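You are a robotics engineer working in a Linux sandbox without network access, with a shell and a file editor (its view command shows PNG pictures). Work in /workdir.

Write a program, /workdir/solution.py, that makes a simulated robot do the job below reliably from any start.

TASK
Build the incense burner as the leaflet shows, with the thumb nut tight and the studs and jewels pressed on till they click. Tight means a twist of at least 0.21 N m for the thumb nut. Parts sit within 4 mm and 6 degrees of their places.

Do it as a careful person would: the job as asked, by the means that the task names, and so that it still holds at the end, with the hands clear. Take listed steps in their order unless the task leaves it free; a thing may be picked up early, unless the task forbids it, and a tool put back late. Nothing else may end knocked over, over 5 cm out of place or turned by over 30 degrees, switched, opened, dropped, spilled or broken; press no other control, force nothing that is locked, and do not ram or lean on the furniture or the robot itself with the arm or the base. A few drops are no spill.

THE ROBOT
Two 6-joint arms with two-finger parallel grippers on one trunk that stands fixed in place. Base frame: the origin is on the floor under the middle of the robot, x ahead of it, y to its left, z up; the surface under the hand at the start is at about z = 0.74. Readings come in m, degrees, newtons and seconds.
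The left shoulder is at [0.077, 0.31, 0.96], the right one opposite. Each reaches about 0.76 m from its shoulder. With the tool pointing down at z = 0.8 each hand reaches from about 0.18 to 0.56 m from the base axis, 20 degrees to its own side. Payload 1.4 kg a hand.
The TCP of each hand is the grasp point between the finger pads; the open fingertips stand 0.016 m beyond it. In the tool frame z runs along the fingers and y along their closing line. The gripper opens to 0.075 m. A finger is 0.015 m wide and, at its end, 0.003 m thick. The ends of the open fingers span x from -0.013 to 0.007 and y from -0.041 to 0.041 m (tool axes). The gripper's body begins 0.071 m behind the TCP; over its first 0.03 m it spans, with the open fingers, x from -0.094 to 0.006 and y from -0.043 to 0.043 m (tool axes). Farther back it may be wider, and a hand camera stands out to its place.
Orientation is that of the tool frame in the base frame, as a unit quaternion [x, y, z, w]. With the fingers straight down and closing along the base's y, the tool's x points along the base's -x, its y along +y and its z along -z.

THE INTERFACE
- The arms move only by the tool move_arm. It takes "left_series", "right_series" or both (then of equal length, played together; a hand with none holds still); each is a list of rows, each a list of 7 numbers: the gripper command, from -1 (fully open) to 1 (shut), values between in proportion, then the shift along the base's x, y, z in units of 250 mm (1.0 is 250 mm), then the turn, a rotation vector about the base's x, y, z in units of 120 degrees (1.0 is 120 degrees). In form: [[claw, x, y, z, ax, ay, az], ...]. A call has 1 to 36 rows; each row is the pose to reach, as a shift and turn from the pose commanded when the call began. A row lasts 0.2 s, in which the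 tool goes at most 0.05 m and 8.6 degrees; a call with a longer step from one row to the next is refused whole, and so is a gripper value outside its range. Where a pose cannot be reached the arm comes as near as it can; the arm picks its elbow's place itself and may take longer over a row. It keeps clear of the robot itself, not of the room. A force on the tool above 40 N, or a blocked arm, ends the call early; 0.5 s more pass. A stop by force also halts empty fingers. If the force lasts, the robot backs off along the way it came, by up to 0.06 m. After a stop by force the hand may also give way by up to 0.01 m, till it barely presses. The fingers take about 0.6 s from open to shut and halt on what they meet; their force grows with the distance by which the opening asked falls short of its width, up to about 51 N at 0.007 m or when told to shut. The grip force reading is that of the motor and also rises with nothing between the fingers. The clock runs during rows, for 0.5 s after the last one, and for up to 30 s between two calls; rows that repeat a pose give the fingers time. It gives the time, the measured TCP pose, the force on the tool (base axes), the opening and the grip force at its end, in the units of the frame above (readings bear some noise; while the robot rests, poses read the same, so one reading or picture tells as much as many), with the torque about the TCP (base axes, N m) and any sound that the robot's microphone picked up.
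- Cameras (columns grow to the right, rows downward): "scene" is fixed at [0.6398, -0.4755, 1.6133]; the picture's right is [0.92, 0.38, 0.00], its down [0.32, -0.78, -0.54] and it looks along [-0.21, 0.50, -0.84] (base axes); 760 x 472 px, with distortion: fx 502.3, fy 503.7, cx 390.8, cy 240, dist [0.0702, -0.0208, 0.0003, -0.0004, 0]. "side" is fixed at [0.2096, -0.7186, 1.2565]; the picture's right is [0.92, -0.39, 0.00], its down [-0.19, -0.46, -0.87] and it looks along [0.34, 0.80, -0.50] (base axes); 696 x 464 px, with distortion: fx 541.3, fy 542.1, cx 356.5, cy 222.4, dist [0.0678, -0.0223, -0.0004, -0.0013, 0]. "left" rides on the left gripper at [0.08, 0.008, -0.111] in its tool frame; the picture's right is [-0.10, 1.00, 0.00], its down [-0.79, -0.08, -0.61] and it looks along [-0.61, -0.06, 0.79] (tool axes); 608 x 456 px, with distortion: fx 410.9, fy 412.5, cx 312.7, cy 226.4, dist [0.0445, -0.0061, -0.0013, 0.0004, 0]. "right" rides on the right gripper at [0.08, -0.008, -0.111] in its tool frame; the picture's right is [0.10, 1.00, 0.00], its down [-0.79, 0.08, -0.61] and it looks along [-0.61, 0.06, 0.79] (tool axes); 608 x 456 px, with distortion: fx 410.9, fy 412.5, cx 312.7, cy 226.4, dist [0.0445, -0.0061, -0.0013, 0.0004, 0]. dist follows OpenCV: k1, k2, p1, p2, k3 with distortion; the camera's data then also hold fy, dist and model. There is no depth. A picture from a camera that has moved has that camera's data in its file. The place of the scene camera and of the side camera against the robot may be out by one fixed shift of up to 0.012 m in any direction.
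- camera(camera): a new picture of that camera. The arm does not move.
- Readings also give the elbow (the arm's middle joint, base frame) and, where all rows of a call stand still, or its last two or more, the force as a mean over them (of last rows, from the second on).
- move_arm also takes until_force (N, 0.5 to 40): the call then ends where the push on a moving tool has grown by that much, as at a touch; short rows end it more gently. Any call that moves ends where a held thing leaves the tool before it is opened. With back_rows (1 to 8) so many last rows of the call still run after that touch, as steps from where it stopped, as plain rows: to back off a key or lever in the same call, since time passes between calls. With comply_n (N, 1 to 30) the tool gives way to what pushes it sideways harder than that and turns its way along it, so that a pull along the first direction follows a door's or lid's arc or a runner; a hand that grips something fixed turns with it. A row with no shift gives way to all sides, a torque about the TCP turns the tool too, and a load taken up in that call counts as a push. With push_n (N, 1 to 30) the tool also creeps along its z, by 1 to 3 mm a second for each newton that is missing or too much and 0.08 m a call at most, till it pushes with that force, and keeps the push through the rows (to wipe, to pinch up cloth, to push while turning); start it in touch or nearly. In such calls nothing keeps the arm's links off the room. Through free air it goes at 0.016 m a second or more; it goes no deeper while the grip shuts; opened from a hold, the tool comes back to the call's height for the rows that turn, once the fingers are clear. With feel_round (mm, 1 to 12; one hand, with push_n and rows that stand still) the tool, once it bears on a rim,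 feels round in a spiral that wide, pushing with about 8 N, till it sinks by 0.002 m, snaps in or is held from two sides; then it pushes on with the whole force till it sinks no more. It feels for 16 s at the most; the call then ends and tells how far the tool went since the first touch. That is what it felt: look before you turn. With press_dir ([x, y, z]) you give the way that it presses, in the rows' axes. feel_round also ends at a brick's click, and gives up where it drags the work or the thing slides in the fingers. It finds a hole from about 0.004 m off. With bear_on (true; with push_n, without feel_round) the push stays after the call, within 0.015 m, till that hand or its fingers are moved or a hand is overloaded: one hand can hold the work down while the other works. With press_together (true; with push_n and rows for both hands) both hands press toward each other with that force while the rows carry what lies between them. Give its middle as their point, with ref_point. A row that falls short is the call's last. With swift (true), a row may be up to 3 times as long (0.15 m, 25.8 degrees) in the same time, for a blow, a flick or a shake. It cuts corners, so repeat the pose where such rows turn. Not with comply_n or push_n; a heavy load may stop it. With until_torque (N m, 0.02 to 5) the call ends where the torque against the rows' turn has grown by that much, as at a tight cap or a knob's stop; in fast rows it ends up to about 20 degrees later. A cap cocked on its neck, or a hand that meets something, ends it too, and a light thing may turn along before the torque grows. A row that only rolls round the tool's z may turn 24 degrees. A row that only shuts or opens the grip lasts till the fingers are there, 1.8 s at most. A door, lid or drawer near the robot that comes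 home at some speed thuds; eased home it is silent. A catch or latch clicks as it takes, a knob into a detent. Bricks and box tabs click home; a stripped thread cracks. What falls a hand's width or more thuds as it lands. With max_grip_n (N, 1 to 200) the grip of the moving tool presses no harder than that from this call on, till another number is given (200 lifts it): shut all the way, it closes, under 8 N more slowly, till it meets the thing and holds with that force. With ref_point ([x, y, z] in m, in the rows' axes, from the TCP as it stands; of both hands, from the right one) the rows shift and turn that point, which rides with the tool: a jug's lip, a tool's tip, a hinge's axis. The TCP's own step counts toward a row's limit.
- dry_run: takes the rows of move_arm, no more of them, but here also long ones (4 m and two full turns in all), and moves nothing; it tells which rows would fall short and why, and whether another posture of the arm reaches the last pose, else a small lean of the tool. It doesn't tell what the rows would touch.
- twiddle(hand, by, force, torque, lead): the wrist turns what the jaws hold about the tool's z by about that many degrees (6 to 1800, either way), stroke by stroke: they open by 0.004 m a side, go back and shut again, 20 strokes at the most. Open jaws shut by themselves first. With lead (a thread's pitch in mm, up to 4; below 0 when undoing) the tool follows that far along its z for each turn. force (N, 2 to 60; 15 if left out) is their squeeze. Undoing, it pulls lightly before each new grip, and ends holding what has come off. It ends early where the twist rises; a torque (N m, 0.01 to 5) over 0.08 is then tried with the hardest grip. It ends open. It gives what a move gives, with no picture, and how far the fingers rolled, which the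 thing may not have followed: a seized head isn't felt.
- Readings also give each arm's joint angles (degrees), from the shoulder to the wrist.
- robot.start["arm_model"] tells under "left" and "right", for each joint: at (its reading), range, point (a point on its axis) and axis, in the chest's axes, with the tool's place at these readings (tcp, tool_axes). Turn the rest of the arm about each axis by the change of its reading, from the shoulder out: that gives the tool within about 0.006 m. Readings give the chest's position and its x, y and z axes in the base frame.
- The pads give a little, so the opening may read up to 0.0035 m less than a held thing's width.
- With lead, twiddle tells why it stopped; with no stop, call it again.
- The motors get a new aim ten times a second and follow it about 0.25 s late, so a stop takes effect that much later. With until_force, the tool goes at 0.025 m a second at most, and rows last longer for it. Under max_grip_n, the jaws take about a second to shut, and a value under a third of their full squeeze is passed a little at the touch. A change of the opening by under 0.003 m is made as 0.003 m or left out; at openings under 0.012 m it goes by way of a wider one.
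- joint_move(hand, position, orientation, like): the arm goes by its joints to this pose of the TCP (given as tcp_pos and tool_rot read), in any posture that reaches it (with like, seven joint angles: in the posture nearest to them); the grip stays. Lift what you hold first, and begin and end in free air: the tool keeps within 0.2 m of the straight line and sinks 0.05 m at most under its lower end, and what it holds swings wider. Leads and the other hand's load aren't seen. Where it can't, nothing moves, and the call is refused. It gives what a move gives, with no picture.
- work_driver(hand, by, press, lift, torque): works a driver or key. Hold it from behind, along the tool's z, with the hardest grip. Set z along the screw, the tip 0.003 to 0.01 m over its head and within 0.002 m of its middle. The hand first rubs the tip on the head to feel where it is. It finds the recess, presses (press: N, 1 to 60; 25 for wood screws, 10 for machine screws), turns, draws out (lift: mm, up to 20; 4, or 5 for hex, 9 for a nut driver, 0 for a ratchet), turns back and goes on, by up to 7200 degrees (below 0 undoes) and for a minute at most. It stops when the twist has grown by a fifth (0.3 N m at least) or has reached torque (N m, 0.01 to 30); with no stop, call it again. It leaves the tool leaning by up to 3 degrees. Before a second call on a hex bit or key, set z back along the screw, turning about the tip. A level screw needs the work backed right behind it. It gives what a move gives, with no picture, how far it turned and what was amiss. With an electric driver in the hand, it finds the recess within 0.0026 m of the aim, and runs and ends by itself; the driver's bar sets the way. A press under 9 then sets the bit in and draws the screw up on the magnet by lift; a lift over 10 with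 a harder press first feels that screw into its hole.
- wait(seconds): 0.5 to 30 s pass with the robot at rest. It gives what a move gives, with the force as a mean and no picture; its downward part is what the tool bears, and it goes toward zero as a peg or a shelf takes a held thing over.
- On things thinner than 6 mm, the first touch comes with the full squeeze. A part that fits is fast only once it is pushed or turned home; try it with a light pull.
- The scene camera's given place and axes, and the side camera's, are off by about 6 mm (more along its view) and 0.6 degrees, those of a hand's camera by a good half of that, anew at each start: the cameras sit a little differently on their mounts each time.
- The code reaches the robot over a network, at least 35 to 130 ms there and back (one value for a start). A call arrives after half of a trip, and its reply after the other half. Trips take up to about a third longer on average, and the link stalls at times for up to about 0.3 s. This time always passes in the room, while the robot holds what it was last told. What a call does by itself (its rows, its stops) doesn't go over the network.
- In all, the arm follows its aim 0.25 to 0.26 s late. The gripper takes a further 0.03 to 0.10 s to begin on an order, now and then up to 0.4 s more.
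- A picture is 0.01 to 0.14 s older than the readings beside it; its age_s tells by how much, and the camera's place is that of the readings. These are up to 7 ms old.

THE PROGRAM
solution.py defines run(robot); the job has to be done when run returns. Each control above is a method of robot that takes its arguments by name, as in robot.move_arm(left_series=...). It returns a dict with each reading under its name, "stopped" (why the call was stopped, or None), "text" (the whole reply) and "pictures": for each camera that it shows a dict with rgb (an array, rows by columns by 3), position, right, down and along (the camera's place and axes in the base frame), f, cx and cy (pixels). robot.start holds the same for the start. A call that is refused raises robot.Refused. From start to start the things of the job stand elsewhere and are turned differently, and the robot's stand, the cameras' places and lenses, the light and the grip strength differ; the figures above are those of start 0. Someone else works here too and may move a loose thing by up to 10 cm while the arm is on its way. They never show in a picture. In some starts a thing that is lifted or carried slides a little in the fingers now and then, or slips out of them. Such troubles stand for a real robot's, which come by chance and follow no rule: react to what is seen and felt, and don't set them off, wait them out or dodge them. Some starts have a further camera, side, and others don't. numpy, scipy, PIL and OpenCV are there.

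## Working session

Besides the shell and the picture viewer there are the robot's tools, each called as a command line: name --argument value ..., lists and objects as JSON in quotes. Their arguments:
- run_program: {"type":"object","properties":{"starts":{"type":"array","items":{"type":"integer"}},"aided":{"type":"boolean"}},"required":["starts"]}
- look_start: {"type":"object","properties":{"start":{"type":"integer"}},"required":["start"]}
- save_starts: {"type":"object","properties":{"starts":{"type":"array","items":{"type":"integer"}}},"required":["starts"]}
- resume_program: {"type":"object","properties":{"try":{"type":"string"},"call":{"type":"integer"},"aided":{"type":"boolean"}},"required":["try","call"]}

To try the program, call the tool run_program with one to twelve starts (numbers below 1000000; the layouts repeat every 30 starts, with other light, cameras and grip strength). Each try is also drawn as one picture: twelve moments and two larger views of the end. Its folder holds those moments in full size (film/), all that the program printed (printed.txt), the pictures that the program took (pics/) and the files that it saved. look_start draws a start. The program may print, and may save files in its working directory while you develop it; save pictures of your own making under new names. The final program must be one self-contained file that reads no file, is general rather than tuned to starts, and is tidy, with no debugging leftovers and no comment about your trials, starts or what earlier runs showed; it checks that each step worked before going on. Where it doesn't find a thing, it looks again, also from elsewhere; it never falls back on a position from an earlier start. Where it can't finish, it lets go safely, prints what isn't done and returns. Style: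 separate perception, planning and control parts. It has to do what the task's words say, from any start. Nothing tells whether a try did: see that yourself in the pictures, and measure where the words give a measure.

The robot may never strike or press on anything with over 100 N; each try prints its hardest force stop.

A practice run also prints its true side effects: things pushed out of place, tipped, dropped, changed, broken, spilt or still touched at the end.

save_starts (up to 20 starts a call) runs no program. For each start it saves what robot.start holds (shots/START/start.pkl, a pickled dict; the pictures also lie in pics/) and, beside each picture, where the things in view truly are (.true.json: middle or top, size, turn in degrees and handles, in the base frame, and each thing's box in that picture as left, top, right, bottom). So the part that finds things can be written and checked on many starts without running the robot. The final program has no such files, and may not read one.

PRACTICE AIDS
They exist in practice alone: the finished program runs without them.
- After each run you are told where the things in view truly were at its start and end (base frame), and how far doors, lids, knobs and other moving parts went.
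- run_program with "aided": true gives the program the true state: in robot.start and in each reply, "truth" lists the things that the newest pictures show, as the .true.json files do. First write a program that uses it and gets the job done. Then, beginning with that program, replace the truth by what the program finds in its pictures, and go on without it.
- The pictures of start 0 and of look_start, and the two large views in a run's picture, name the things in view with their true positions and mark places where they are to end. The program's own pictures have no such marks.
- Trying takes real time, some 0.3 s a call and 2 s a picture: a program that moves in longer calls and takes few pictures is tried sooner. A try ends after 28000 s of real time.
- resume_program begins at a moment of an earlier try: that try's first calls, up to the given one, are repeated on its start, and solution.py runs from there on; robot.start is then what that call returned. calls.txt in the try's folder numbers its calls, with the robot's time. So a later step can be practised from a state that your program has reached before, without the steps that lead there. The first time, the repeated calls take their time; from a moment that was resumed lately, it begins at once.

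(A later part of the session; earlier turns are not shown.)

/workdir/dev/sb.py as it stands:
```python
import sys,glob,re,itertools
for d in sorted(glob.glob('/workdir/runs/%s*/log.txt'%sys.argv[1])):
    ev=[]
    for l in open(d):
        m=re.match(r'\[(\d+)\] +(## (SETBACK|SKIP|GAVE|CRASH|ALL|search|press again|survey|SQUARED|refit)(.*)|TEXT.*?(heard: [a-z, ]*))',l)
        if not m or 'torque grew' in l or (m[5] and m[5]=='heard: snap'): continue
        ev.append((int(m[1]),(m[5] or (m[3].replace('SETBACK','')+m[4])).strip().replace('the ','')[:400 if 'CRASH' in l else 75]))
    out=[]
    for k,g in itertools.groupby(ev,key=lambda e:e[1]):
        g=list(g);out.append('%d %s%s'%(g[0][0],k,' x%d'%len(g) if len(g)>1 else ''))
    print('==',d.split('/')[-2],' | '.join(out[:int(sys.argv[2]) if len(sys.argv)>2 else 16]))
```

```bash
cd /workdir && ls runs/046_start248 && wc runs/046_start248/log.txt && wc -l src/*.py && python dev/sb.py 046 | head -60
```

```text
calls.txt
cp
film
film.png
fits.pkl
log.txt
moves.pkl
ov
pics
printed.txt
shots.pkl
solution.py
  2881  22069 123379 runs/046_start248/log.txt
   145 src/a_geometry.py
   202 src/b_shapes.py
    44 src/c_parts.py
   163 src/d_robot.py
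   255 src/e_picture.py
   176 src/f_detect.py
   147 src/g_belief.py
   370 src/h_world.py
   148 src/i_routes.py
   356 src/j_plans.py
   178 src/k_arms.py
   329 src/l_skills.py
   381 src/m_fitting.py
   268 src/n_job.py
  3162 total
== 046_start245 37 survey [('body', 8), ('capital', 8), ('stud', 7), ('foot', 7), ('neck', 5), | 322 search stud | 326 search room for stud | 330 body is not where it was | 330 search stud | 333 search room for stud | 357 search stud | 399 right arm was stopped (stopped in row 6 (right hand): held thing left tool; | 399 search stud | 1055 refit Squaring capital [ 0.2  0.6  0.4 -0.2  0.4 -6.2] | 1078 SQUARED 0.5 | 1183 ALL DONE
== 046_start246 37 survey [('stud', 7), ('body', 7), ('jewel', 7), ('stud', 6), ('neck', 5)] [ | 158 a pose is out of left arm's reach | 262 stud is not where it was | 903 refit Squaring capital [ 0.  -0.1 -0.4  0.1  0.1 -6.1] | 926 SQUARED 0.1 | 998 liner does not get to middle of its seat | 1087 ALL DONE
== 046_start247 37 survey [('stud', 8), ('body', 7), ('jewel', 6), ('capital', 6), ('neck', 6) | 40 jewel is not where it was | 40 search jewel | 232 stud lies another way round | 924 refit Squaring capital [-0.4  0.6  0.5 -0.1  0.5 -5.9] | 946 SQUARED -0.7 | 1027 grate is not where it was | 1028 search grate | 1056 grate does not get to middle of its seat | 1118 ALL DONE
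== 046_start248 37 survey [('lid', 8), ('capital', 8), ('stud', 8), ('neck', 7), ('jewel', 6), | 205 stud is not where it was x2 | 271 right arm was stopped (stopped in row 5 (right hand): held thing left tool; | 273 search stud | 378 no further stud is to be seen | 378 search stud | 439 heard: thud, thud | 440 heard: thud | 483 no further stud is to be seen | 483 search stud | 579 no further stud is to be seen | 579 search stud | 631 right arm has not arrived | 631 search stud | 632 right arm has not arrived | 632 search stud
== 046_start249 37 survey [('lid', 8), ('foot', 7), ('neck', 7), ('body', 5)] [] | 902 refit Squaring capital [-0.4 -0.1 -0.   0.2  0.1 -5.7] | 925 SQUARED 0.2 | 1062 ALL DONE
== 046_start250 37 survey [('body', 6)] [] | 265 stud does not find its way in x3 | 587 left arm was stopped (stopped in row 3 (left hand): force on tool passed it | 609 foot is not where it was | 1474 refit Squaring capital [ 0.5  0.6 -0.  -0.3  0.3 -6.2] | 1496 SQUARED 0.9 | 1632 ALL DONE
== 046_start251 37 survey [('foot', 7), ('neck', 6)] [] | 91 left arm was stopped (stopped in row 12 (left hand): held thing left tool;  | 91 search stud | 197 no further stud is to be seen | 221 foot does not get down to table | 401 search stud | 408 stud cannot be taken as planned | 578 jewel is not in fingers | 1103 refit Squaring capital [ 0.  -0.1  0.2 -0.3  0.3 -5.9] | 1125 SQUARED -0.2 | 1237 refit Lifting grate [ 2.2 -0.  -0.1 -0.7  0.8  0. ] | 1288 ALL DONE
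== 046_start252 37 survey [('liner', 8), ('body', 8), ('foot', 7), ('stud', 6), ('strip', 6),  | 40 washer is not where it was | 596 right arm was stopped (stopped in row 5 (right hand): held thing left tool; | 598 search band | 948 refit Squaring capital [-0.   0.1 -0.2 -0.3 -0.  -6.2] | 971 SQUARED 0.3 | 1083 ALL DONE
== 046_start253 37 survey [('body', 8), ('liner', 7), ('stud', 7), ('neck', 6)] [] | 181 stud is not where it was | 373 jewel cannot be taken as planned | 945 refit Squaring capital [ 0.2  0.2  0.3  0.2  0.4 -6.3] | 971 SQUARED -2.9 | 971 refit Squaring capital [ 0.   0.2  0.1  0.1  0.4 -2.9] | 999 SQUARED 0.3 | 1092 refit Lifting grate [-2.2 -0.6 -0.  -0.3 -0.4  0. ] | 1115 lid is not where it was | 1115 search lid | 1137 right arm was stopped (stopped in row 5 (right hand): held thing left tool; | 1137 search lid | 1164 ALL DONE
== 046_start254 37 survey [('stud', 8), ('liner', 7), ('body', 6), ('neck', 6), ('foot', 6)] [ | 931 refit Squaring capital [ 0.1 -0.1 -0.2 -0.3  0.  -5.6] | 953 SQUARED 1.3 | 1041 refit Lifting grate [-2.   0.7  0.  -0.8 -0.7  0. ] | 1087 ALL DONE
== 046_start255 37 survey [('jewel', 8), ('liner', 7), ('foot', 7), ('neck', 6), ('body', 6)]  | 289 stud is not where it was | 487 left arm was stopped (stopped in row 7 (left hand): held thing left tool; c | 775 left arm was stopped (stopped in row 5 (left hand): held thing left tool; c | 775 search nut | 781 nut lies another way round | 1032 refit Squaring capital [-0.2 -0.5 -0.1  0.2 -0.3 -6.1] | 1054 SQUARED -0.4 | 1153 refit Lifting grate [-2.4  0.2 -0.  -0.5 -0.5  0. ] | 1196 ALL DONE
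== 046_start256 37 survey [('foot', 6)] [] | 609 neck is not where it was | 717 nut has shifted in fingers | 938 refit Squaring capital [-0.2  0.5 -0.4 -0.1 -0.2 -5.6] | 961 SQUARED 0.2 | 1014 refit Lifting liner [-0.9 -2.1 -0.2 -0.2 -0.2 -0.1] | 1088 ALL DONE
```

```bash
cd /workdir && grep -n "^ *2[6-9][0-9] \|^2[6-9][0-9] " runs/046_start248/log.txt | head -5; sed -n 1,30p runs/046_start248/log.txt | cut -c1-220
```

```text
[3]      gap l 5.0 -> 6.0 0.1
[6]      gap r 5.0 -> 6.0 0.0
[9]     fit left strip n87 sup 0.92 surprise 2.2 [-22.8  -3.3  11.2  -1.7   0.7   0.9]
[9]     fit left liner None
[9]     fit left liner None
[9]     fit left lid None
[9]     fit left lid None
[9]     fit left capital n105 sup 0.88 surprise 3.5 [  7.2 -11.1 -10.1   0.6   0.    0.3]
[9]     fit left neck n235 sup 0.74 surprise 1.5 [-0.8  0.6 -0.9  0.1  0.2  0. ]
[9]     fit left foot n181 sup 0.77 surprise 1.6 [ 0.6  0.3 -1.6  0.4  0.2  0.1]
[9]     fit left body n71 sup 0.76 surprise 1.6 [ 0.6  0.4 -1.5  0.2  0.1  0. ]
[11]     fit left strip n75 sup 0.90 surprise 0.9 [ 0.8 -1.5  1.7 -0.2 -0.1  0.1]
[11]     fit left liner None
[11]     fit left liner None
[11]     fit left lid None
[11]     fit left lid None
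[11]     fit left capital n88 sup 0.80 surprise 1.1 [-0.5 -0.6 -0.6 -0.   0.  -0. ]
[11]     fit left neck None
[11]     fit left neck None
[11]     fit left foot n526 sup 0.72 surprise 1.2 [-0.4  0.1  0.1  0.  -0.2 -0. ]
[11]     fit left body n42 sup 0.81 surprise 1.2 [-0.3 -0.1 -0.1  0.  -0.2  0.1]
[13]     fit left strip None
[13]     fit left strip None
[13]     fit left liner None
[13]     fit left liner None
[13]     fit left lid None
[13]     fit left lid None
[13]     fit left capital n265 sup 0.84 surprise 1.3 [-0.2  2.8 -1.   0.2  0.   0.2]
[13]     fit left neck n223 sup 0.78 surprise 1.1 [-0.5  0.3 -0.7 -0.1 -0.  -0. ]
[13]     fit left foot n557 sup 0.74 surprise 0.5 [-0.1  0.1  0.3 -0.  -0.1 -0.1]
```

View /workdir/runs/046_start248/film.png

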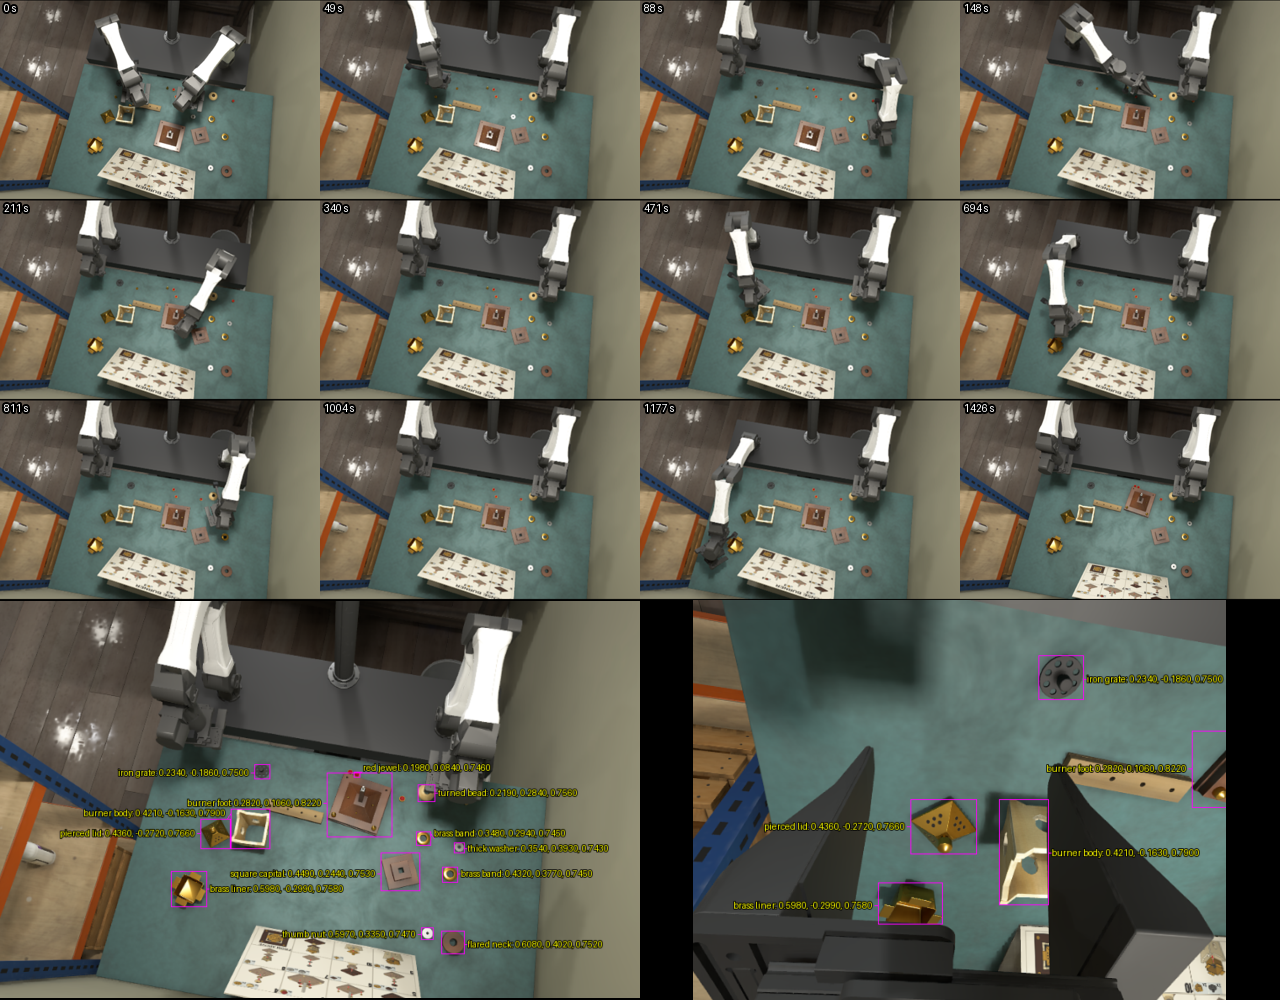

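```bash
cd /workdir && L=runs/046_start248/log.txt; grep -v " fit " $L | awk -F'[][]' '$2>=195 && $2<=700' | cut -c1-230 | head -120
```

```text
[195]      lean [  0.   0. -14.] F [0.3, 1.1, 12.8]
[196]    TEXT move_arm None ['heard: snap']
[196]      lean [  0.    0.  -18.5] F [-0.3, 0.1, 15.1]
[197]      lean [ 0.  0. -4.] F [0.7, 0.5, 1.5]
[198]      gap r 21.8 -> 21.8 0.1
[199]      lean [0. 0. 0.] F [0.3, 0.6, -0.8]
[201] ## DONE stud [ 0.3 -0.2  0.4 -0.   0.1  0. ] clicked cpu 54
[201] ## move stud right cost 13.8 tilt 0 [218.  29. 746.] to [359. 480. 750.]
[202]      gap r 27.8 -> 27.8 0.1
[205] ## SETBACK the stud is not where it was
[205] ## move stud left cost 7.3 tilt 0 [218.  28. 749.] to [419. -60. 750.]
[207]      gap l 27.8 -> 27.4 0.1
[210]       nudge l [1.2 4.3 1.3] -> [ 0.3 -1.   0.6  0.   0.   0. ] F [-1.9, 1.4, -0.4]
[211]       nudge l [ 0.3 -1.  25.6] -> [ 0.6 -1.1  1.8 -0.2 -0.2  0.1] F [0.5, -0.1, 0.6]
[213]       nudge l [ 0.3 -1.5 11.3] -> [-0.8  1.  -0.   0.2  0.1 -0.1] F [3.4, -2.4, -0.3]
[214]      gap l 0.0 -> 12.2 58.0
[217] ## lay stud left [424. -55. 759.] lie 145
[226]      gap l 23.8 -> 24.2 0.1
[228] ## SETBACK the stud is not where it was
[228] ## move stud right cost 12.1 tilt 0 [ 357. -159.  746.] to [321. 160. 760.]
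[231]      gap r 27.8 -> 27.8 0.0
[235]       nudge r [-7.8  0.8 23.6] -> [-0.3  0.5  1.   0.  -0.  -0.1] F [-0.5, 1.0, 0.6]
[237]       nudge r [-3.1  0.8 10.6] -> [-0.3 -0.9  3.4 -0.3 -0.1  0. ] F [-1.5, -1.3, 2.8]
[238]       nudge r [-0.3 -0.9  3.4] -> [-0.3 -0.8  3.2 -0.4 -0.1 -0. ] F [-1.7, -0.2, 6.9]
[239]       nudge r [-0.3 -0.8  3.2] -> [ 0.3 -1.7  1.8 -0.3 -0.2 -0.2] F [-1.9, -1.7, 8.3]
[240]       nudge r [ 0.3 -1.7  1.8] -> [ 0.1 -1.3  1.7 -0.3 -0.2 -0.1] F [-3.7, -3.3, 9.7]
[241]       nudge r [ 0.1 -1.3  1.7] -> [-0.1 -0.9  1.6 -0.3 -0.2  0. ] F [-4.0, -2.0, 10.4]
[242]       nudge r [-0.1 -0.9  1.6] -> [ 0.2 -1.5  1.5 -0.2 -0.2 -0.1] F [-4.4, -0.9, 13.1]
[243]       nudge r [ 0.2 -1.5  1.5] -> [ 0.4 -1.2  1.3 -0.6  0.5 -0.1] F [-4.1, -2.3, 12.1]
[244]       nudge r [ 0.4 -1.2  1.3] -> [ 0.3 -0.8  1.2 -0.6  0.5 -0.1] F [-3.8, -1.4, 14.8]
[245]      gap r 0.0 -> 12.2 58.6
[248] ## lay stud right [ 400. -380.  760.] lie 136
[256]      gap r 23.8 -> 23.4 0.1
[258] ## move stud right cost 6.9 tilt 25 [ 416. -383.  749.] to [321. 160. 760.]
[259]      gap r 18.4 -> 18.4 0.0
[263]       nudge r [ 3.6  0.9 27.8] -> [ 0.3 -0.7  0.4 -0.1 -0.  -0.4] F [-0.5, -0.7, 0.7]
[265]       nudge r [-0.1 -1.  10.2] -> [-0.7 -0.3 -1.9  0.2  0.1 -0. ] F [0.8, -0.1, 0.9]
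[266]       nudge r [-0.7 -0.3 -1.9] -> [-0.9 -0.2 -1.7  0.2  0.2 -0. ] F [-0.9, 1.0, -0.7]
[267]       nudge r [-0.9 -0.2 -1.7] -> [-0.8  0.4 -1.5 -0.1  0.4  0.2] F [-0.6, 0.3, -0.9]
[268]       nudge r [-0.8  0.4 -1.5] -> [-0.7 -0.7  0.2 -0.1  0.1 -0.1] F [-5.8, 1.3, 1.1]
[269]      gap r 0.0 -> 3.1 58.2
[271]    TEXT move_arm stopped in row 5 (right hand): the held thing left the tool; the commanded pose is now the measured one ['stopped in row 5 (right hand): the held thing left the tool; the commanded pose is now the measured o
[271] ## SETBACK the right arm was stopped (stopped in row 5 (right hand): the held thing left the tool; the commanded pose is now the measured one)
[273]      gap r 18.4 -> 18.0 0.2
[273] ## search stud
[378] ## SETBACK no further stud is to be seen
[378] ## search stud
[439]    TEXT move_arm None ['heard: thud, thud']
[440]    TEXT move_arm None ['heard: thud']
[483] ## SETBACK no further stud is to be seen
[483] ## search stud
[579] ## SETBACK no further stud is to be seen
[579] ## search stud
[628]    TEXT move_arm None ['the right forearm leant on something, up to 5 N']
[631] ## SETBACK the right arm has not arrived
[631] ## search stud
[632] ## SETBACK the right arm has not arrived
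[632] ## search stud
```

```bash
cd /workdir && cat src/n_job.py
```

```text
# =============================================================================
# The job
# =============================================================================

ROD_TOP, THREAD_TOP = 143.5, 164


class Step:
    """A line of the leaflet: parts of one kind go to these places on another part. Lengths are millimetres."""

    def __init__(self, name, base, places, rise, gate, play, force=0, fitting=Fitting):
        self.name, self.base, self.places, self.fitting = name, base, places, fitting
        self.measures = rise * MM, gate * MM, play * MM, force

    def guides(self, world):
        """What a part has to be in line with: the part that it goes on and, if it lies loose there, the foot too."""
        return world.named(self.base) + [world.foot] * (self.fitting is Placing)

    def seats(self, world):
        base = world.named(self.base)[0]
        to_middle = np.mean([(guide.pose - base.pose)[:2, 3] for guide in self.guides(world)], 0) @ base.pose[:2, :2]
        return [Seat(self.name, base, shift(*to_middle) @ place, *self.measures) for place in self.places]


def on_rod(name, height, top=ROD_TOP, force=0, fitting=Fitting):
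    return Step(name, 'foot', [at_mm(0, 0, height)], THREAD_TOP + 14 - height, top - height, 0.5, force, fitting)


CAPITAL, NUT = on_rod('capital', 119.7, ROD_TOP, 22), on_rod('nut', 151.7, THREAD_TOP, 22, ScrewFitting)
LEAFLET = [
    Step('stud', 'foot', [q @ STUD_SEAT for q in QUARTERS], 25, 9.9, 0.3, 32, StudFitting),
    Step('jewel', 'foot', [q @ JEWEL_SEAT for q in QUARTERS], 22, 6.4, 0.3, 32, JewelFitting),
    on_rod('band', 44), on_rod('bead', 54), on_rod('band', 86), on_rod('neck', 96), CAPITAL,
    on_rod('washer', 145.7, THREAD_TOP), NUT,
    Step('body', 'capital', [at_mm(0, 0, 10)], 50, 16, 1.2),
    Step('liner', 'body', [at_mm(0, 0, 56.3)], 58, 8, 5.5, fitting=Placing),
    Step('grate', 'liner', [at_mm(0, 0, 3.6)], 55, 25, 3.6, fitting=Placing),
    Step('lid', 'liner', [at_mm(0, 0, 30)], 29, 6.1, 2.5, fitting=Placing),
]


class Job:
    MOVES_PER_CHORE, MOVES_PER_SEARCH = 30, 5
    MOST_REWORKS = 4
    MOST_ASIDE, MOST_ASKEW = 2.3 * MM, math.radians(2.7)

    def __init__(self, robot):
        self.skills = Skills(robot)
        self.world, self.planner = self.skills.world, self.skills.planner
        self.site, self.nut_tight, self.reworks = None, False, collections.Counter()
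        self.latest, self.hemmed_in, self.doubted = None, set(), set()

    def picks(self, thing):
        return [pick for pick in self.planner.picks(thing) if pick.side in self.skills.free_sides()]

    def bring(self, side, seats):
        """Gets a held part into a hand that reaches one of the seats; gives that hand, the seat and the setting."""
        skills, planner = self.skills, self.planner
        load = skills.loads[side]
        setting = cheapest(planner.setting(load.thing, side, load.grasp, seat).then(0, seat=seat) for seat in seats)
        if setting:
            return setting.then(0, side=side)
        meeting = cheapest(planner.meeting(load.thing, side, load.grasp, seat) for seat in seats[:4] if load.tries < 5)
        if not meeting:
            return Option()
        skills.pass_over(side, meeting)
        load = skills.loads[OTHER[side]]
        return cheapest(planner.setting(load.thing, OTHER[side], load.grasp, seat).then(0, seat=seat, side=OTHER[side])
                        for seat in seats)

    def put_aside(self, side, seats=()):
        load, planner = self.skills.loads[side], self.planner
        keep_clear = [] if self.site is None else [Thing(self.world.foot.shape, self.site)]
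        if load.thing is self.world.foot:
            spots = [self.site[:3, 3] * [1, 1, 0]]
            seats = seats or planner.table_seats(load.thing, spots)[:1]
        else:
            spots = planner.free_spots(load.thing, [side], keep_clear)
        setting = self.bring(side, seats) or self.bring(side, planner.table_seats(load.thing, spots))
        if not setting:
            stop = planner.makeshift(load.thing, side, load.grasp, spots)
            setting = stop and self.bring(side, [stop.seat])
            self.world.fallen.add(load.thing.name)
        if not setting:
            raise Setback(f'there is no room to put the {load.thing.name} down')
        self.skills.lay_down(setting.side, setting)

    def move(self, option, what):
        if not option:
            raise Setback(f'the {what} cannot be taken')
        self.skills.pick(option.side, option.thing, option.grasp)
        if option.seat.base is None:
            self.put_aside(option.side, [option.seat])

    def clear_away(self, thing, *keep_clear):
        planner, picks = self.planner, self.picks(thing)
        spots = planner.free_spots(thing, [cheapest(picks).side], keep_clear, 3) if picks else []
        option = cheapest(planner.carry(picks, seat) for seat in planner.table_seats(thing, spots))
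        if not option:
            self.hemmed_in.add(thing)
        self.move(option, thing.name)

    def make_room(self, thing):
        """Moves away whatever lies nearest to a part that no hand gets at."""
        self.hemmed_in.add(thing)
        gaps = {other: norm((other.middle - thing.middle)[:2]) - other.shape.size for other in self.world.things
                if other.parent is None and other.name in GRASPS and other not in self.hemmed_in}
        if min(gaps.values(), default=math.inf) > 0.15:
            raise Setback(f'no hand gets at the {thing.name}')
        nearest = min(gaps, key=gaps.get)
        if nearest is self.world.foot:
            self.place_foot()
        else:
            self.clear_away(nearest, Thing(nearest.shape, nearest.pose), Thing(self.world.foot.shape, shift(*thing.middle)))

    def place_foot(self, spins=None):
        """Stands the foot where both arms can work on it, once the parts that lie there are out of the way."""
        planner, foot = self.planner, self.world.foot
        self.skills.take_stock()
        site = planner.site(foot, self.hemmed_in)
        if not site:
            self.hemmed_in.clear()
            raise Setback('there is no room for the foot')
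        self.site = site.pose
        for thing in site.in_the_way:
            self.clear_away(thing, Thing(foot.shape, site.pose))
        if norm((foot.pose - site.pose)[:3, 3]) > 0.05:
            self.skills.scan_at(site.pose[:3, 3] + UP * HOVER)
        if not planner.is_clear(foot, site.pose):
            raise Setback('the place for the foot is not clear')
        seat = Seat('foot', None, foot.shape.alike(site.pose, foot.pose), 2 * HOVER, spins=spins)
        self.move(planner.carry(self.picks(foot), seat), 'foot')

    def turn_foot(self, seats):
        foot = self.world.foot
        standing, spins = foot.local, []
        for spin in QUARTERS[1:]:
            foot.local = standing @ spin
            spins += [spin] if any(map(self.planner.reaches, seats)) else []
        foot.local = standing
        self.place_foot(spins)

    def fetch(self, name, seats):
        """Takes up a part; where no way is found, or the ways keep failing, looks anew and then makes room."""
        planner = self.planner
        things = [thing for thing in self.world.named(name) if self.world.is_loose(thing)]
        if not things:
            return self.skills.search(name, seats if name in self.world.fallen else ())
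        thing, picks = min(((thing, self.picks(thing)) for thing in things), key=lambda entry: cheapest(entry[1]).cost)
        option = cheapest(planner.straight(picks, seat) for seat in seats)
        if option.cost > 2 * STRAINED:
            option = cheapest([option, planner.relay(thing, picks, seats[0]).then(-STRAINED / 2)])
        option = option or planner.righting(thing, picks).then(0, seat=seats[0])
        if option and planner.unrest * planner.random.random() < 2.8:
            return self.move(option, name)
        self.doubted ^= {name}
        if name not in self.doubted:
            return self.make_room(thing)
        self.skills.lose(thing)
        return self.skills.search(name)

    def advance(self, step, seats):
        """Makes the next move toward filling one of the seats."""
        skills, self.latest = self.skills, step
        for side, load in list(skills.loads.items()):
            if load.thing.name != step.name or load.tries >= step.fitting.TRIES_PER_GRIP:
                self.put_aside(side)
        if self.site is None or (step.base == 'foot' and norm((self.world.foot.pose - self.site)[:3, 3]) > 0.03):
            self.place_foot()
        handy = list(filter(self.planner.reaches, seats))
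        if not handy and len(step.places) > 1:
            return self.turn_foot(seats)
        if not skills.loads:
            self.fetch(step.name, handy or seats)
        for side in list(skills.loads):
            setting = self.bring(side, handy or seats)
            if not setting:
                return self.put_aside(side)
            step.fitting(skills, setting.side, setting.seat, setting).run()
        return None

    def occupant(self, seat):
        return next((thing for thing in self.world.named(seat.name)
                     if thing.parent is seat.base and norm(seat.error(thing)[:3]) < 15 * MM), None)

    def unclicked(self):
        return [thing for step in LEAFLET if issubclass(step.fitting, PressFitting) for thing in self.world.named(step.name)
                if thing.parent is self.world.foot and thing not in self.world.clicked]

    def may_rework(self, thing):
        return not self.skills.loads and self.reworks[thing] < self.MOST_REWORKS

    def rework(self, kind, seat):
        self.reworks[self.occupant(seat)] += 1
        kind(self.skills, self.occupant(seat), seat).run()

    def tighten(self, seat):
        Tightening(self.skills, self.occupant(seat), seat).run()
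        self.nut_tight = True

    def sits_amiss(self, thing, step, seat):
        error = seat.error(thing)
        aside = max(norm((thing.pose - guide.pose)[:2, 3]) for guide in step.guides(self.world))
        return (max(aside, abs(error[2])) > self.MOST_ASIDE * (1 + 0.1 * self.reworks[thing])
                or norm(error[3:]) > self.MOST_ASKEW)

    def chores(self):
        """Yields what is still to be done, in the leaflet's order: words for it, a method and its arguments."""
        for step in LEAFLET:
            seats = step.seats(self.world)
            for seat, thing in zip(seats, map(self.occupant, seats)):
                if thing is not None and self.may_rework(thing):
                    if thing in self.unclicked():
                        yield f'press a {step.name} home', self.rework, (Pressing, seat)
                    elif step is self.latest and step.base != 'foot' and self.sits_amiss(thing, step, seat):
                        yield f'set the {step.name} right', self.rework, (Lifting, seat)
            empty = [seat for seat in seats if self.occupant(seat) is None]
            if empty:
                yield f'fit {len(empty)} more {step.name}', self.advance, (step, empty)
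            if step is NUT:
                if not self.nut_tight:
                    yield 'tighten the nut', self.tighten, seats
                seat, = CAPITAL.seats(self.world)
                capital = self.occupant(seat)
                if (abs(seat.error(capital)[5]) > self.MOST_ASKEW and self.world.riders(capital) == [capital]
                        and self.may_rework(capital)):
                    yield 'square up the capital', self.rework, (Squaring, seat)

    def build(self):
        """Works through the chores; after a setback it clears up and goes about the chore another way."""
        moves, setbacks, trouble = collections.Counter(), collections.Counter(), 'it takes too many moves'
        for words in iter(lambda: next(self.chores(), [None])[0], None):
            if moves[words] >= self.MOVES_PER_CHORE:
                raise Setback(f'could not {words}: {trouble}')
            self.planner.unrest = min(0.1 * moves[words] + 0.4 * setbacks[words], 4.0)
            moves[words] += 1
            try:
                self.skills.recover()
                for _, method, arguments in itertools.islice(self.chores(), 1):
                    method(*arguments)
            except Exception as setback:  # a computation that fails is one more setback
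                moves[words] += self.MOVES_PER_SEARCH * isinstance(setback, Missing)
                setbacks[words] += 1
                trouble = setback

    def withdraw(self):
        """Puts down whatever is still held, and takes the hands clear of the work."""
        for _ in range(5):
            try:
                self.skills.recover()
                for side in list(self.skills.loads):
                    self.put_aside(side)
                for side in SIDES:
                    self.skills.park(side)
                return
            except Setback:
                self.planner.unrest += 0.4


def run(robot):
    job = Job(robot)
    try:
        job.skills.survey()
        job.build()
        print('The incense burner is built.', *(f'One {thing.name} has not clicked.' for thing in job.unclicked()))
    except Setback as setback:
        print(f'The incense burner is not finished from this step of the leaflet on: {setback}.')
    job.withdraw()
```

```bash
cd /workdir && L=runs/046_start248/log.txt; grep "##" $L | cut -c1-200 | head -30; awk -F'[][]' '$2>=214 && $2<=236' $L | cut -c1-200 | head -100; ls runs/046_start248/pics | wc -l; ls runs/046_start248/ov | awk -F_ '$1>=200 && $1<=275' | tr '\n' ' '; cat dev/v.py
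```

```text
[37] ## survey [('lid', 8), ('capital', 8), ('stud', 8), ('neck', 7), ('jewel', 6), ('foot', 6), ('body', 5), ('jewel', 5)] []
[37] ## move washer left cost 0.0 tilt 0 [357. 197. 743.] to [360. 400. 740.]
[47] ## lay washer left [360. 400. 758.] lie 0
[58] ## move foot left cost 0.2 tilt 15 [486.  88. 822.] to [380. 100. 740.]
[69] ## lay foot left [377. 100. 881.] lie 0
[78] ## move stud right cost 3.8 tilt -15 [ 322. -252.  749.] to [437.  43. 760.]
[91] ## pass cost 3.2 [307. 161. 922.]
[108] ## fit stud left cost 0.2 tilt 19 [-20.  34. 109.  19.  -4.   8.]
[135] ## DONE stud [-0.2  0.3  0.4 -0.1  0.1  0. ] clicked cpu 45
[135] ## move stud left cost 6.6 tilt 30 [ 253. -143.  749.] to [437.  43. 760.]
[153] ## pass cost 4.2 [ 308. -191.  894.]
[170] ## fit stud right cost 0.1 tilt 33 [41. 44. 94.  9.  3.  2.]
[201] ## DONE stud [ 0.3 -0.2  0.4 -0.   0.1  0. ] clicked cpu 54
[201] ## move stud right cost 13.8 tilt 0 [218.  29. 746.] to [359. 480. 750.]
[205] ## SETBACK the stud is not where it was
[205] ## move stud left cost 7.3 tilt 0 [218.  28. 749.] to [419. -60. 750.]
[217] ## lay stud left [424. -55. 759.] lie 145
[228] ## SETBACK the stud is not where it was
[228] ## move stud right cost 12.1 tilt 0 [ 357. -159.  746.] to [321. 160. 760.]
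[248] ## lay stud right [ 400. -380.  760.] lie 136
[258] ## move stud right cost 6.9 tilt 25 [ 416. -383.  749.] to [321. 160. 760.]
[271] ## SETBACK the right arm was stopped (stopped in row 5 (right hand): the held thing left the tool; the commanded pose is now the measured one)
[273] ## search stud
[378] ## SETBACK no further stud is to be seen
[378] ## search stud
[483] ## SETBACK no further stud is to be seen
[483] ## search stud
[579] ## SETBACK no further stud is to be seen
[579] ## search stud
[631] ## SETBACK the right arm has not arrived
[214]      gap l 0.0 -> 12.2 58.0
[215]     fit left stud n131 sup 0.67 surprise 1.6 [ 0.5 -0.1  0.5  0.7  1.5  0.3]
[215]     fit left stud n130 sup 0.69 surprise 0.9 [ 0.5 -0.1  0.6  2.   3.   1. ]
[217]     fit left stud n128 sup 0.67 surprise 0.3 [ 0.  -0.  -0.1  0.1  0.2  0. ]
[217]     fit left stud n131 sup 0.69 surprise 1.1 [-0.2 -0.1  0.6  1.6 -1.4  1.2]
[217] ## lay stud left [424. -55. 759.] lie 145
[219]     fit left stud n119 sup 0.87 surprise 1.9 [-0.1 -0.1  0.8  0.1  0.7  0.1]
[221]     fit left stud n127 sup 0.84 surprise 1.2 [-0.1  0.   0.6  0.   0.4  0. ]
[223]     fit left stud n129 sup 0.87 surprise 0.9 [-0.1  0.   0.5  0.   0.3  0. ]
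[226]      gap l 23.8 -> 24.2 0.1
[228]     fit left foot n41 sup 0.86 surprise 1.3 [-2.1  1.1 -0.4 -0.   0.4 -0. ]
[228]     fit left stud n102 sup 0.19 surprise 2.7 [ 2.7  6.   0.  -2.8 -0.2 -2. ]
[228]     fit left stud n90 sup 0.20 surprise 3.0 [-6.8 12.   0.5  6.2  0.8  4.3]
[228]     fit left strip n42 sup 0.85 surprise 5.0 [ 3.3 -0.6  0.8 -0.1 -0.1  0.1]
[228]     fit left liner None
[228]     fit left liner None
[228]     fit left lid None
[228]     fit left lid None
[228]     fit left capital None
[228]     fit left capital None
[228]     fit left neck None
[228]     fit left neck None
[228]     fit left body n118 sup 0.70 surprise 3.1 [ 0.6 -0.5  1.8  0.1  0.  -0.2]
[228]     fit left body n120 sup 0.72 surprise 1.6 [ 0.8 -1.   1.6 -0.1 -0.2 -0.6]
[228] ## SETBACK the stud is not where it was
[228] ## move stud right cost 12.1 tilt 0 [ 357. -159.  746.] to [321. 160. 760.]
[231]      gap r 27.8 -> 27.8 0.0
[234]     fit right foot n26 sup 0.75 surprise 0.4 [-0.3  0.3 -0.3 -0.  -0.   0.1]
[234]     fit right stud n176 sup 0.70 surprise 2.1 [ 2.3  0.6  0.4 -0.2  0.   0.9]
[234]     fit right stud n172 sup 0.74 surprise 0.7 [ 2.3  0.9  0.2 -0.1  0.   2.9]
[234]     fit right stud n176 sup 0.71 surprise 0.8 [-0.  -0.   0.1 -0.   0.   0.4]
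[235]       nudge r [-7.8  0.8 23.6] -> [-0.3  0.5  1.   0.  -0.  -0.1] F [-0.5, 1.0, 0.6]
[236]     fit right foot None
[236]     fit right foot None
[236]     fit right stud n150 sup 0.79 surprise 1.0 [ 0.1  0.2  0.1  0.  -0.   0.6]
536
0201_foot.jpg 0201_stud.jpg 0205_foot.jpg 0205_strip.jpg 0205_stud.jpg 0209_foot.jpg 0209_stud.jpg 0212_foot.jpg 0212_stud.jpg 0215_stud.jpg 0217_stud.jpg 0219_stud.jpg 0221_stud.jpg 0223_stud.jpg 0228_body.jpg 0228_foot.jpg 0228_strip.jpg 0228_stud.jpg 0234_foot.jpg 0234_stud.jpg 0236_stud.jpg 0246_stud.jpg 0248_stud.jpg 0251_stud.jpg 0253_stud.jpg 0258_stud.jpg 0262_stud.jpg 0264_stud.jpg 0270_stud.jpg 0275_body.jpg 0275_lid.jpg 0275_liner.jpg # usage: v.py cols run:item,item ...   item = CALL (raw picture, rotated upright) | CALL_name (overlay) 
import sys,glob,os,cv2,numpy as np
def raw(run,n):
    d=f'/workdir/runs/{run}';f=glob.glob(f'{d}/raw/{n:04d}_*.jpg')
    if not f:
        calls=[int(l.split()[0]) for l in open(d+'/calls.txt') if 'camera' in l]
        fs=[f for f in sorted(glob.glob(d+'/pics/*.png'),key=lambda f:int(os.path.basename(f).split('_')[0])) if not os.path.basename(f).startswith('000')];f=[fs[calls.index(n)-len(calls)]]
    im=cv2.imread(f[0]);im=(255*(im/255.)**.75).astype(np.uint8)
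    if 'left' in f[0] or 'right' in f[0]: im=im[::-1,::-1].copy()
    s=float(os.environ.get('H',320))/im.shape[0];im=cv2.resize(im,None,fx=s,fy=s,interpolation=cv2.INTER_AREA)
    cv2.putText(im,f'{run} {n}',(3,14),0,.5,(0,255,255),1);return im
ims=[]
for a in sys.argv[2:]:
    run,items=a.split(':');run=os.path.basename(glob.glob(f'/workdir/runs/{run.replace("s","_start")}')[0])
    for it in items.split(','):
        if '_' in it:
            n,name=it.split('_');ims+=[cv2.imread(f) for f in sorted(glob.glob(f'/workdir/runs/{run}/ov/{int(n):04d}_{name}*.jpg'))[:1]]
        else:
            try: ims.append(raw(run,int(it)))
            except Exception as e: print('no',it)
cols=int(sys.argv[1]);h=max(i.shape[0] for i in ims)
rows=[np.hstack([cv2.copyMakeBorder(i,0,h-i.shape[0],0,0,0) for i in ims[k:k+cols]]) for k in range(0,len(ims),cols)];w=max(r.shape[1] for r in rows)
cv2.imwrite('/workdir/dev/v.png',np.vstack([cv2.copyMakeBorder(r,0,0,0,w-r.shape[1],0) for r in rows]))
```

```bash
cd /workdir && cat src/l_skills.py
```

```text
# =============================================================================
# Control: looking, picking, passing and laying down
# =============================================================================

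# Postures of the left arm from which its camera sees its half of the table; the right arm's are their mirror images.
SURVEY_POSTURES = np.array([(-10, -15, 118, 77, 0, 0), (-23, -7, 111, 60, 0, 52), (0, 11, 92, 77, 0, 0),
                            (3, 23, 76, 66, 0, -27), (7, 2, 103, 60, 0, -53), (-8, 20, 81, 79, 0, -83),
                            (-36, 2, 102, 75, 0, -81)], float)


class Load:
    """What a hand holds, how, and at which reading of its gap."""

    def __init__(self, thing, grasp, gap):
        self.thing, self.gap, self.planned = thing, gap, grasp
        self.tries = self.stalls = 0

    @property
    def grasp(self):
        grasp = self.planned.spun(np.eye(4))
        grasp.tool = inverse(self.thing.local)
        return grasp


class Skills:
    def __init__(self, robot):
        self.world = World()
        self.arms = Arms(robot, self.world)
        self.planner = Planner(self.world, Room(self.world))
        self.loads = {}
        self.ways_out = {}  # for a hand that is at work: the way it came, from what posture, and with what gap
        self.foot_astray = False

    def free_sides(self):
        return [side for side in SIDES if side not in self.loads]

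    def go(self, side, joints):
        route = plan_route(self.planner.obstacles(side, other_joints=None), joints)
        if route is None:
            raise Setback(f'there is no clear way for the {side} arm')
        self.arms.follow(side, route)

    def go_to(self, side, pose):
        self.go(side, self.arms.joints_for(side, pose))

    def park(self, side):
        if joint_distance(self.world.hands[side].joints, PARKED) > 0.04:
            self.go(side, PARKED)

    def come_to(self, side, tool, lift, gap):
        """Goes to where the straight way to a pose begins."""
        start = self.arms.joints_for(side, moved(tool, lift))
        self.go(side, start)
        self.ways_out[side] = unit(lift), start, gap

    def back_off(self, side):
        arms, hand, (away, start, gap) = self.arms, self.world.hands[side], self.ways_out[side]
        if arms.push[side].any():
            arms.bear(side, np.zeros(3))
        if side not in self.loads and arms.gap_asked[side] != gap:
            arms.relax(side)
            arms.set_gap(side, gap)
        height = (hand.pose_at(start) - hand.pose)[:3, 3] @ away
        if height > 5 * MM:
            straight = hand.joints_for(moved(hand.pose, away * height))
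            arms.glide(side, tool_pose(side, start if straight is None else straight), 2 + int(height / 0.015))
        del self.ways_out[side]

    def survey(self):
        world, arms = self.world, self.arms
        shots = {name: arms.picture(name, data) for name, data in arms.robot.start['pictures'].items()}
        for side in SIDES:
            first = shots.pop(side)
            arms.gap_asked[side] = 35 * MM
            arms.follow(side, [PARKED])
            second = arms.picture(side)
            world.add_camera(first, find_mount([(p, p.finger_gap) for p in (first, second)], first.mount))
            arms.set_gap(side, 5 * MM)
        for name, picture in shots.items():
            world.add_camera(picture)
        self.scan('scene')
        for side, sign in SIDES.items():
            for posture in SURVEY_POSTURES:
                arms.follow(side, [posture * [sign, 1, 1, 1, sign, sign]])
                self.scan(side)
            arms.follow(side, [PARKED])
        if not world.named('foot'):
            self.search('foot')
        world.foot = world.named('foot')[0]

    def scan(self, name):
        picture = self.arms.picture(name)
        self.world.detect(picture)
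        self.world.map_table(picture)
        self.planner.room = Room(self.world)
        return picture

    def view(self, point):
        """Brings a free hand's camera near a point; gives that hand, or None."""
        option = self.planner.viewpoint(point, self.free_sides())
        if not option:
            return None
        self.park(OTHER[option.side])
        self.arms.gap_asked[option.side] = FULL_GAP
        self.go_to(option.side, option.tool)
        return option.side

    def scan_at(self, point):
        side = self.view(point)
        return side and self.scan(side)

    def search(self, name, seats=()):
        """Looks from where a part was last seen outward, until one more of its kind shows on the table or a seat."""
        world, known = self.world, set(self.world.attested(name))
        last = np.append(world.last_seen[name].middle[:2] if name in world.last_seen else [0.4, 0.0], TABLE_Z)
        points = [last + 0.08 * quarter[:3, 0] for quarter in QUARTERS] + list(world.cells[6::14, 4::18].reshape(-1, 3))
        points = [p for p in points if self.planner.room.holds(p[0] - 0.05, p[1], -0.1)]
        points.sort(key=lambda p: norm(p - last))
        for point in [last] + [seat.pose[:3, 3] for seat in seats] + points:
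            picture = self.scan_at(point + UP * SHAPES[name].high[2])
            if len(known) == COUNTS[name] or not known.issuperset(world.attested(name)):
                return
            if picture and seats and world.track_foot(picture) and any(world.shows_on(picture, seat) for seat in seats):
                return
        world.fallen.add(name)
        raise Missing(f'no further {name} is to be seen')

    def take_stock(self):
        """Looks for every part whose place is not known."""
        for name in GRASPS:
            if len(self.world.attested(name)) < COUNTS[name]:
                with contextlib.suppress(Missing):
                    self.search(name)

    def inspect(self, side, thing):
        """Makes sure that a part which was let go on the work is there, if need be from other sides."""
        for attempt in range(3):
            if side is not None and self.world.track(self.confirm_foot(side), thing):
                return
            self.planner.unrest += attempt
            side = self.view(thing.middle) if attempt < 2 else None
        self.world.fallen.add(thing.name)
        self.lose(thing)
        raise Setback(f'the {thing.name} is not on its seat')

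    def look(self, side, *things):
        picture = self.arms.picture(side)
        return [self.world.track(picture, thing) for thing in things]

    def lose(self, thing):
        if thing in self.world.attested(thing.name):
            self.world.last_seen[thing.name] = thing
        self.world.lay(thing, thing.pose, 5, 5)
        if thing is self.world.foot:
            self.foot_astray = True
        else:
            for each in self.world.riders(thing):
                self.world.forget(each)

    def has_slipped(self, side):
        gap = self.loads[side].gap
        return abs(self.world.hands[side].gap - gap) > min(0.6 * gap, 5 * MM)

    def book_slip(self, side):
        thing = self.loads.pop(side).thing
        self.world.fallen.add(thing.name)
        self.lose(thing)

    def find_foot(self):
        """Looks for the foot from above with each hand in turn, and with the fixed cameras."""
        world = self.world
        for side, turn in itertools.product(SIDES, (0, 25, -25)):
            self.park(OTHER[side])
            if side not in self.loads:
                self.arms.gap_asked[side] = 5 * MM if turn else FULL_GAP
            toward = np.clip(heading(world.foot.middle - arm_base(side)), -50, 50)
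            self.go(side, PARKED + [toward, 0, 0, 0, 0, turn])
            if any(world.find_foot(self.arms.picture(name)) for name in [side] + world.fixed_cameras()):
                self.foot_astray = False
                return
        raise Setback('the foot is not to be seen')

    def confirm_foot(self, side):
        """Makes sure that the foot is where it should be, as far as this hand's camera or a fixed one can tell."""
        world, picture = self.world, self.arms.picture(side)
        if world.track_foot(picture):
            return picture
        overviews = [self.arms.picture(name) for name in world.fixed_cameras()]
        telling = list(filter(world.track_foot, overviews))
        if side in self.loads and self.loads[side].thing.shape.size > 50 * MM:
            for overview in telling:
                world.track(overview, self.loads[side].thing)
        if telling:
            return picture
        if not any(map(world.find_foot, overviews)):
            glimpse = world.fit(picture, world.foot)
            if glimpse is None or glimpse.count < 40:
                return picture
            self.foot_astray = True
        raise Setback('the foot is not where it was')

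    def confirm(self, side, thing):
        """Makes sure that a thing is where it should be; if not, books what the picture shows instead."""
        world = self.world
        if thing is world.foot:
            return self.confirm_foot(side)
        picture = self.arms.picture(side)
        if world.is_loose(thing):
            world.track(picture, world.foot)
        if world.track(picture, thing):
            return picture
        if world.is_loose(thing):
            self.lose(thing)
            world.detect(picture)
        raise Setback(f'the {thing.name} is not where it was')

    def close_on(self, side, thing, grasp, lift):
        """Brings the open fingers round a thing and shuts them; if the gap is wrong, once more higher or lower."""
        world, arms, hand, away = self.world, self.arms, self.world.hands[side], unit(lift)
        loose = world.is_loose(thing)
        arms.set_gap(side, grasp.opened(14 * MM))
        self.come_to(side, thing.pose @ grasp.tool, lift, arms.gap_asked[side])
        picture = self.confirm(side, thing)
        if loose and world.lies_otherwise(picture, thing):
            raise Setback(f'the {thing.name} lies another way round')
        if loose and not self.planner.can_take(thing, side, grasp):
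            raise Setback(f'the {thing.name} cannot be taken as planned')
        arms.settle(side, moved(thing.pose @ grasp.tool, lift), away, 4 * MM, 10 * MM)
        arms.nudge(side, moved(thing.pose @ grasp.tool, away * 10 * MM))
        self.confirm(side, thing)
        arms.settle(side, moved(thing.pose @ grasp.tool, away * 10 * MM), away, 3 * MM, 8 * MM)
        for _ in range(2):
            arms.settle(side, thing.pose @ grasp.tool, away, 1.8 * MM, 1 * MM)
            if norm((thing.pose @ grasp.tool - hand.pose)[:3, 3]) > 5 * MM:
                break
            arms.set_gap(side, FULL_GAP if grasp.inside else 0.0)
            excess = hand.gap - grasp.width
            if abs(excess) < 4 * MM and hand.gap > 1.2 * MM:
                return
            if not loose or grasp.inside:
                break
            self.open_up(side)
            thing.local = moved(thing.local, UP * math.copysign(2.5 * MM, excess))
        if loose:
            world.lay(thing, thing.pose, 4, 20)
        self.foot_astray |= thing is world.foot
        raise Setback(f'the {thing.name} is not in the fingers')

    def take(self, side, thing, grasp, lift):
        hand = self.world.hands[side]
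        self.close_on(side, thing, grasp, lift)
        self.world.seize(thing, hand, grasp.tool)
        self.loads[side] = Load(thing, grasp, hand.gap)

    def pick(self, side, thing, grasp):
        self.park(OTHER[side])
        self.take(side, thing, grasp, along_pads(thing.pose @ grasp.tool, UP) * pick_rise(thing))
        self.look(side, thing)
        way_out, down = self.ways_out[side], self.world.hands[side].pose
        self.back_off(side)
        if not self.world.holds(self.arms.picture(side), thing):
            self.ways_out[side] = way_out
            self.book_slip(side)
            self.arms.nudge(side, down)
            raise Setback(f'the {thing.name} has not come along')

    def press(self, side, thing, seat):
        """Presses a part ever harder until it clicks, and then opens the fingers while they still bear on it."""
        arms = self.arms
        with contextlib.suppress(Setback):
            for force in np.linspace(14, seat.force, 5):
                if thing not in self.world.clicked:
                    arms.bear(side, seat.push(force), moved(arms.aim[side], -seat.away * MM))
        self.world.touched(side)
        arms.bear(side, seat.push(4))
        if thing in self.world.clicked:
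            self.open_up(side)

    def open_up(self, side):
        self.arms.set_gap(side, self.ways_out[side][2])

    def let_go(self, side, onto):
        self.world.belief.attach(self.loads.pop(side).thing, onto)

    def pass_over(self, side, meeting):
        load, taker = self.loads[side], OTHER[side]
        thing = load.thing
        self.go_to(side, meeting.giving)
        self.look(side, thing)
        load.tries += 1
        away = thing.pose[:3, :3] @ load.planned.away
        clear = self.arms.joints_for(side, moved(self.world.hands[side].pose, away * HOVER))
        self.take(taker, thing, meeting.grasp, thing.pose[:3, :3] @ meeting.grasp.away * HOVER)
        self.ways_out[side] = away, clear, load.planned.opened(6 * MM)
        del self.loads[side], self.ways_out[taker]
        self.back_off(side)
        self.look(taker, thing)
        self.park(side)

    def lay_down(self, side, setting):
        load = self.loads[side]
        self.park(OTHER[side])
        self.come_to(side, setting.tool, setting.lift, load.grasp.opened(10 * MM))
        goal = setting.tool @ load.thing.local
        for height in (4 * MM, -3 * MM, -3 * MM):
            if (load.thing.pose - goal)[2, 3] > 1.5 * MM:
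                self.look(side, load.thing)
                self.arms.glide(side, self.arms.aim_for(side, moved(goal @ load.grasp.tool, UP * height)), 4)
        if (load.thing.pose - goal)[2, 3] > (4 + 2 * load.stalls) * MM:
            load.stalls += 1
            raise Setback(f'the {load.thing.name} does not get down to the table')
        self.let_go(side, None)
        self.world.lay(load.thing, load.thing.pose, 3, 3)
        self.back_off(side)
        self.confirm(side, load.thing)

    def recover(self):
        """After a setback: books what has slipped out of the fingers, and brings the hands into free air."""
        for side, load in list(self.loads.items()):
            if load.thing in self.world.clicked:
                self.let_go(side, self.world.foot)
            elif self.has_slipped(side):
                self.book_slip(side)
        for side in list(self.ways_out):
            self.back_off(side)
        if self.foot_astray:
            self.find_foot()
```

```bash
cd /workdir && H=330 python dev/v.py 3 046s248:205,212,215,223,228,234,253,258,264,270,275
```

```text
(no output)
```

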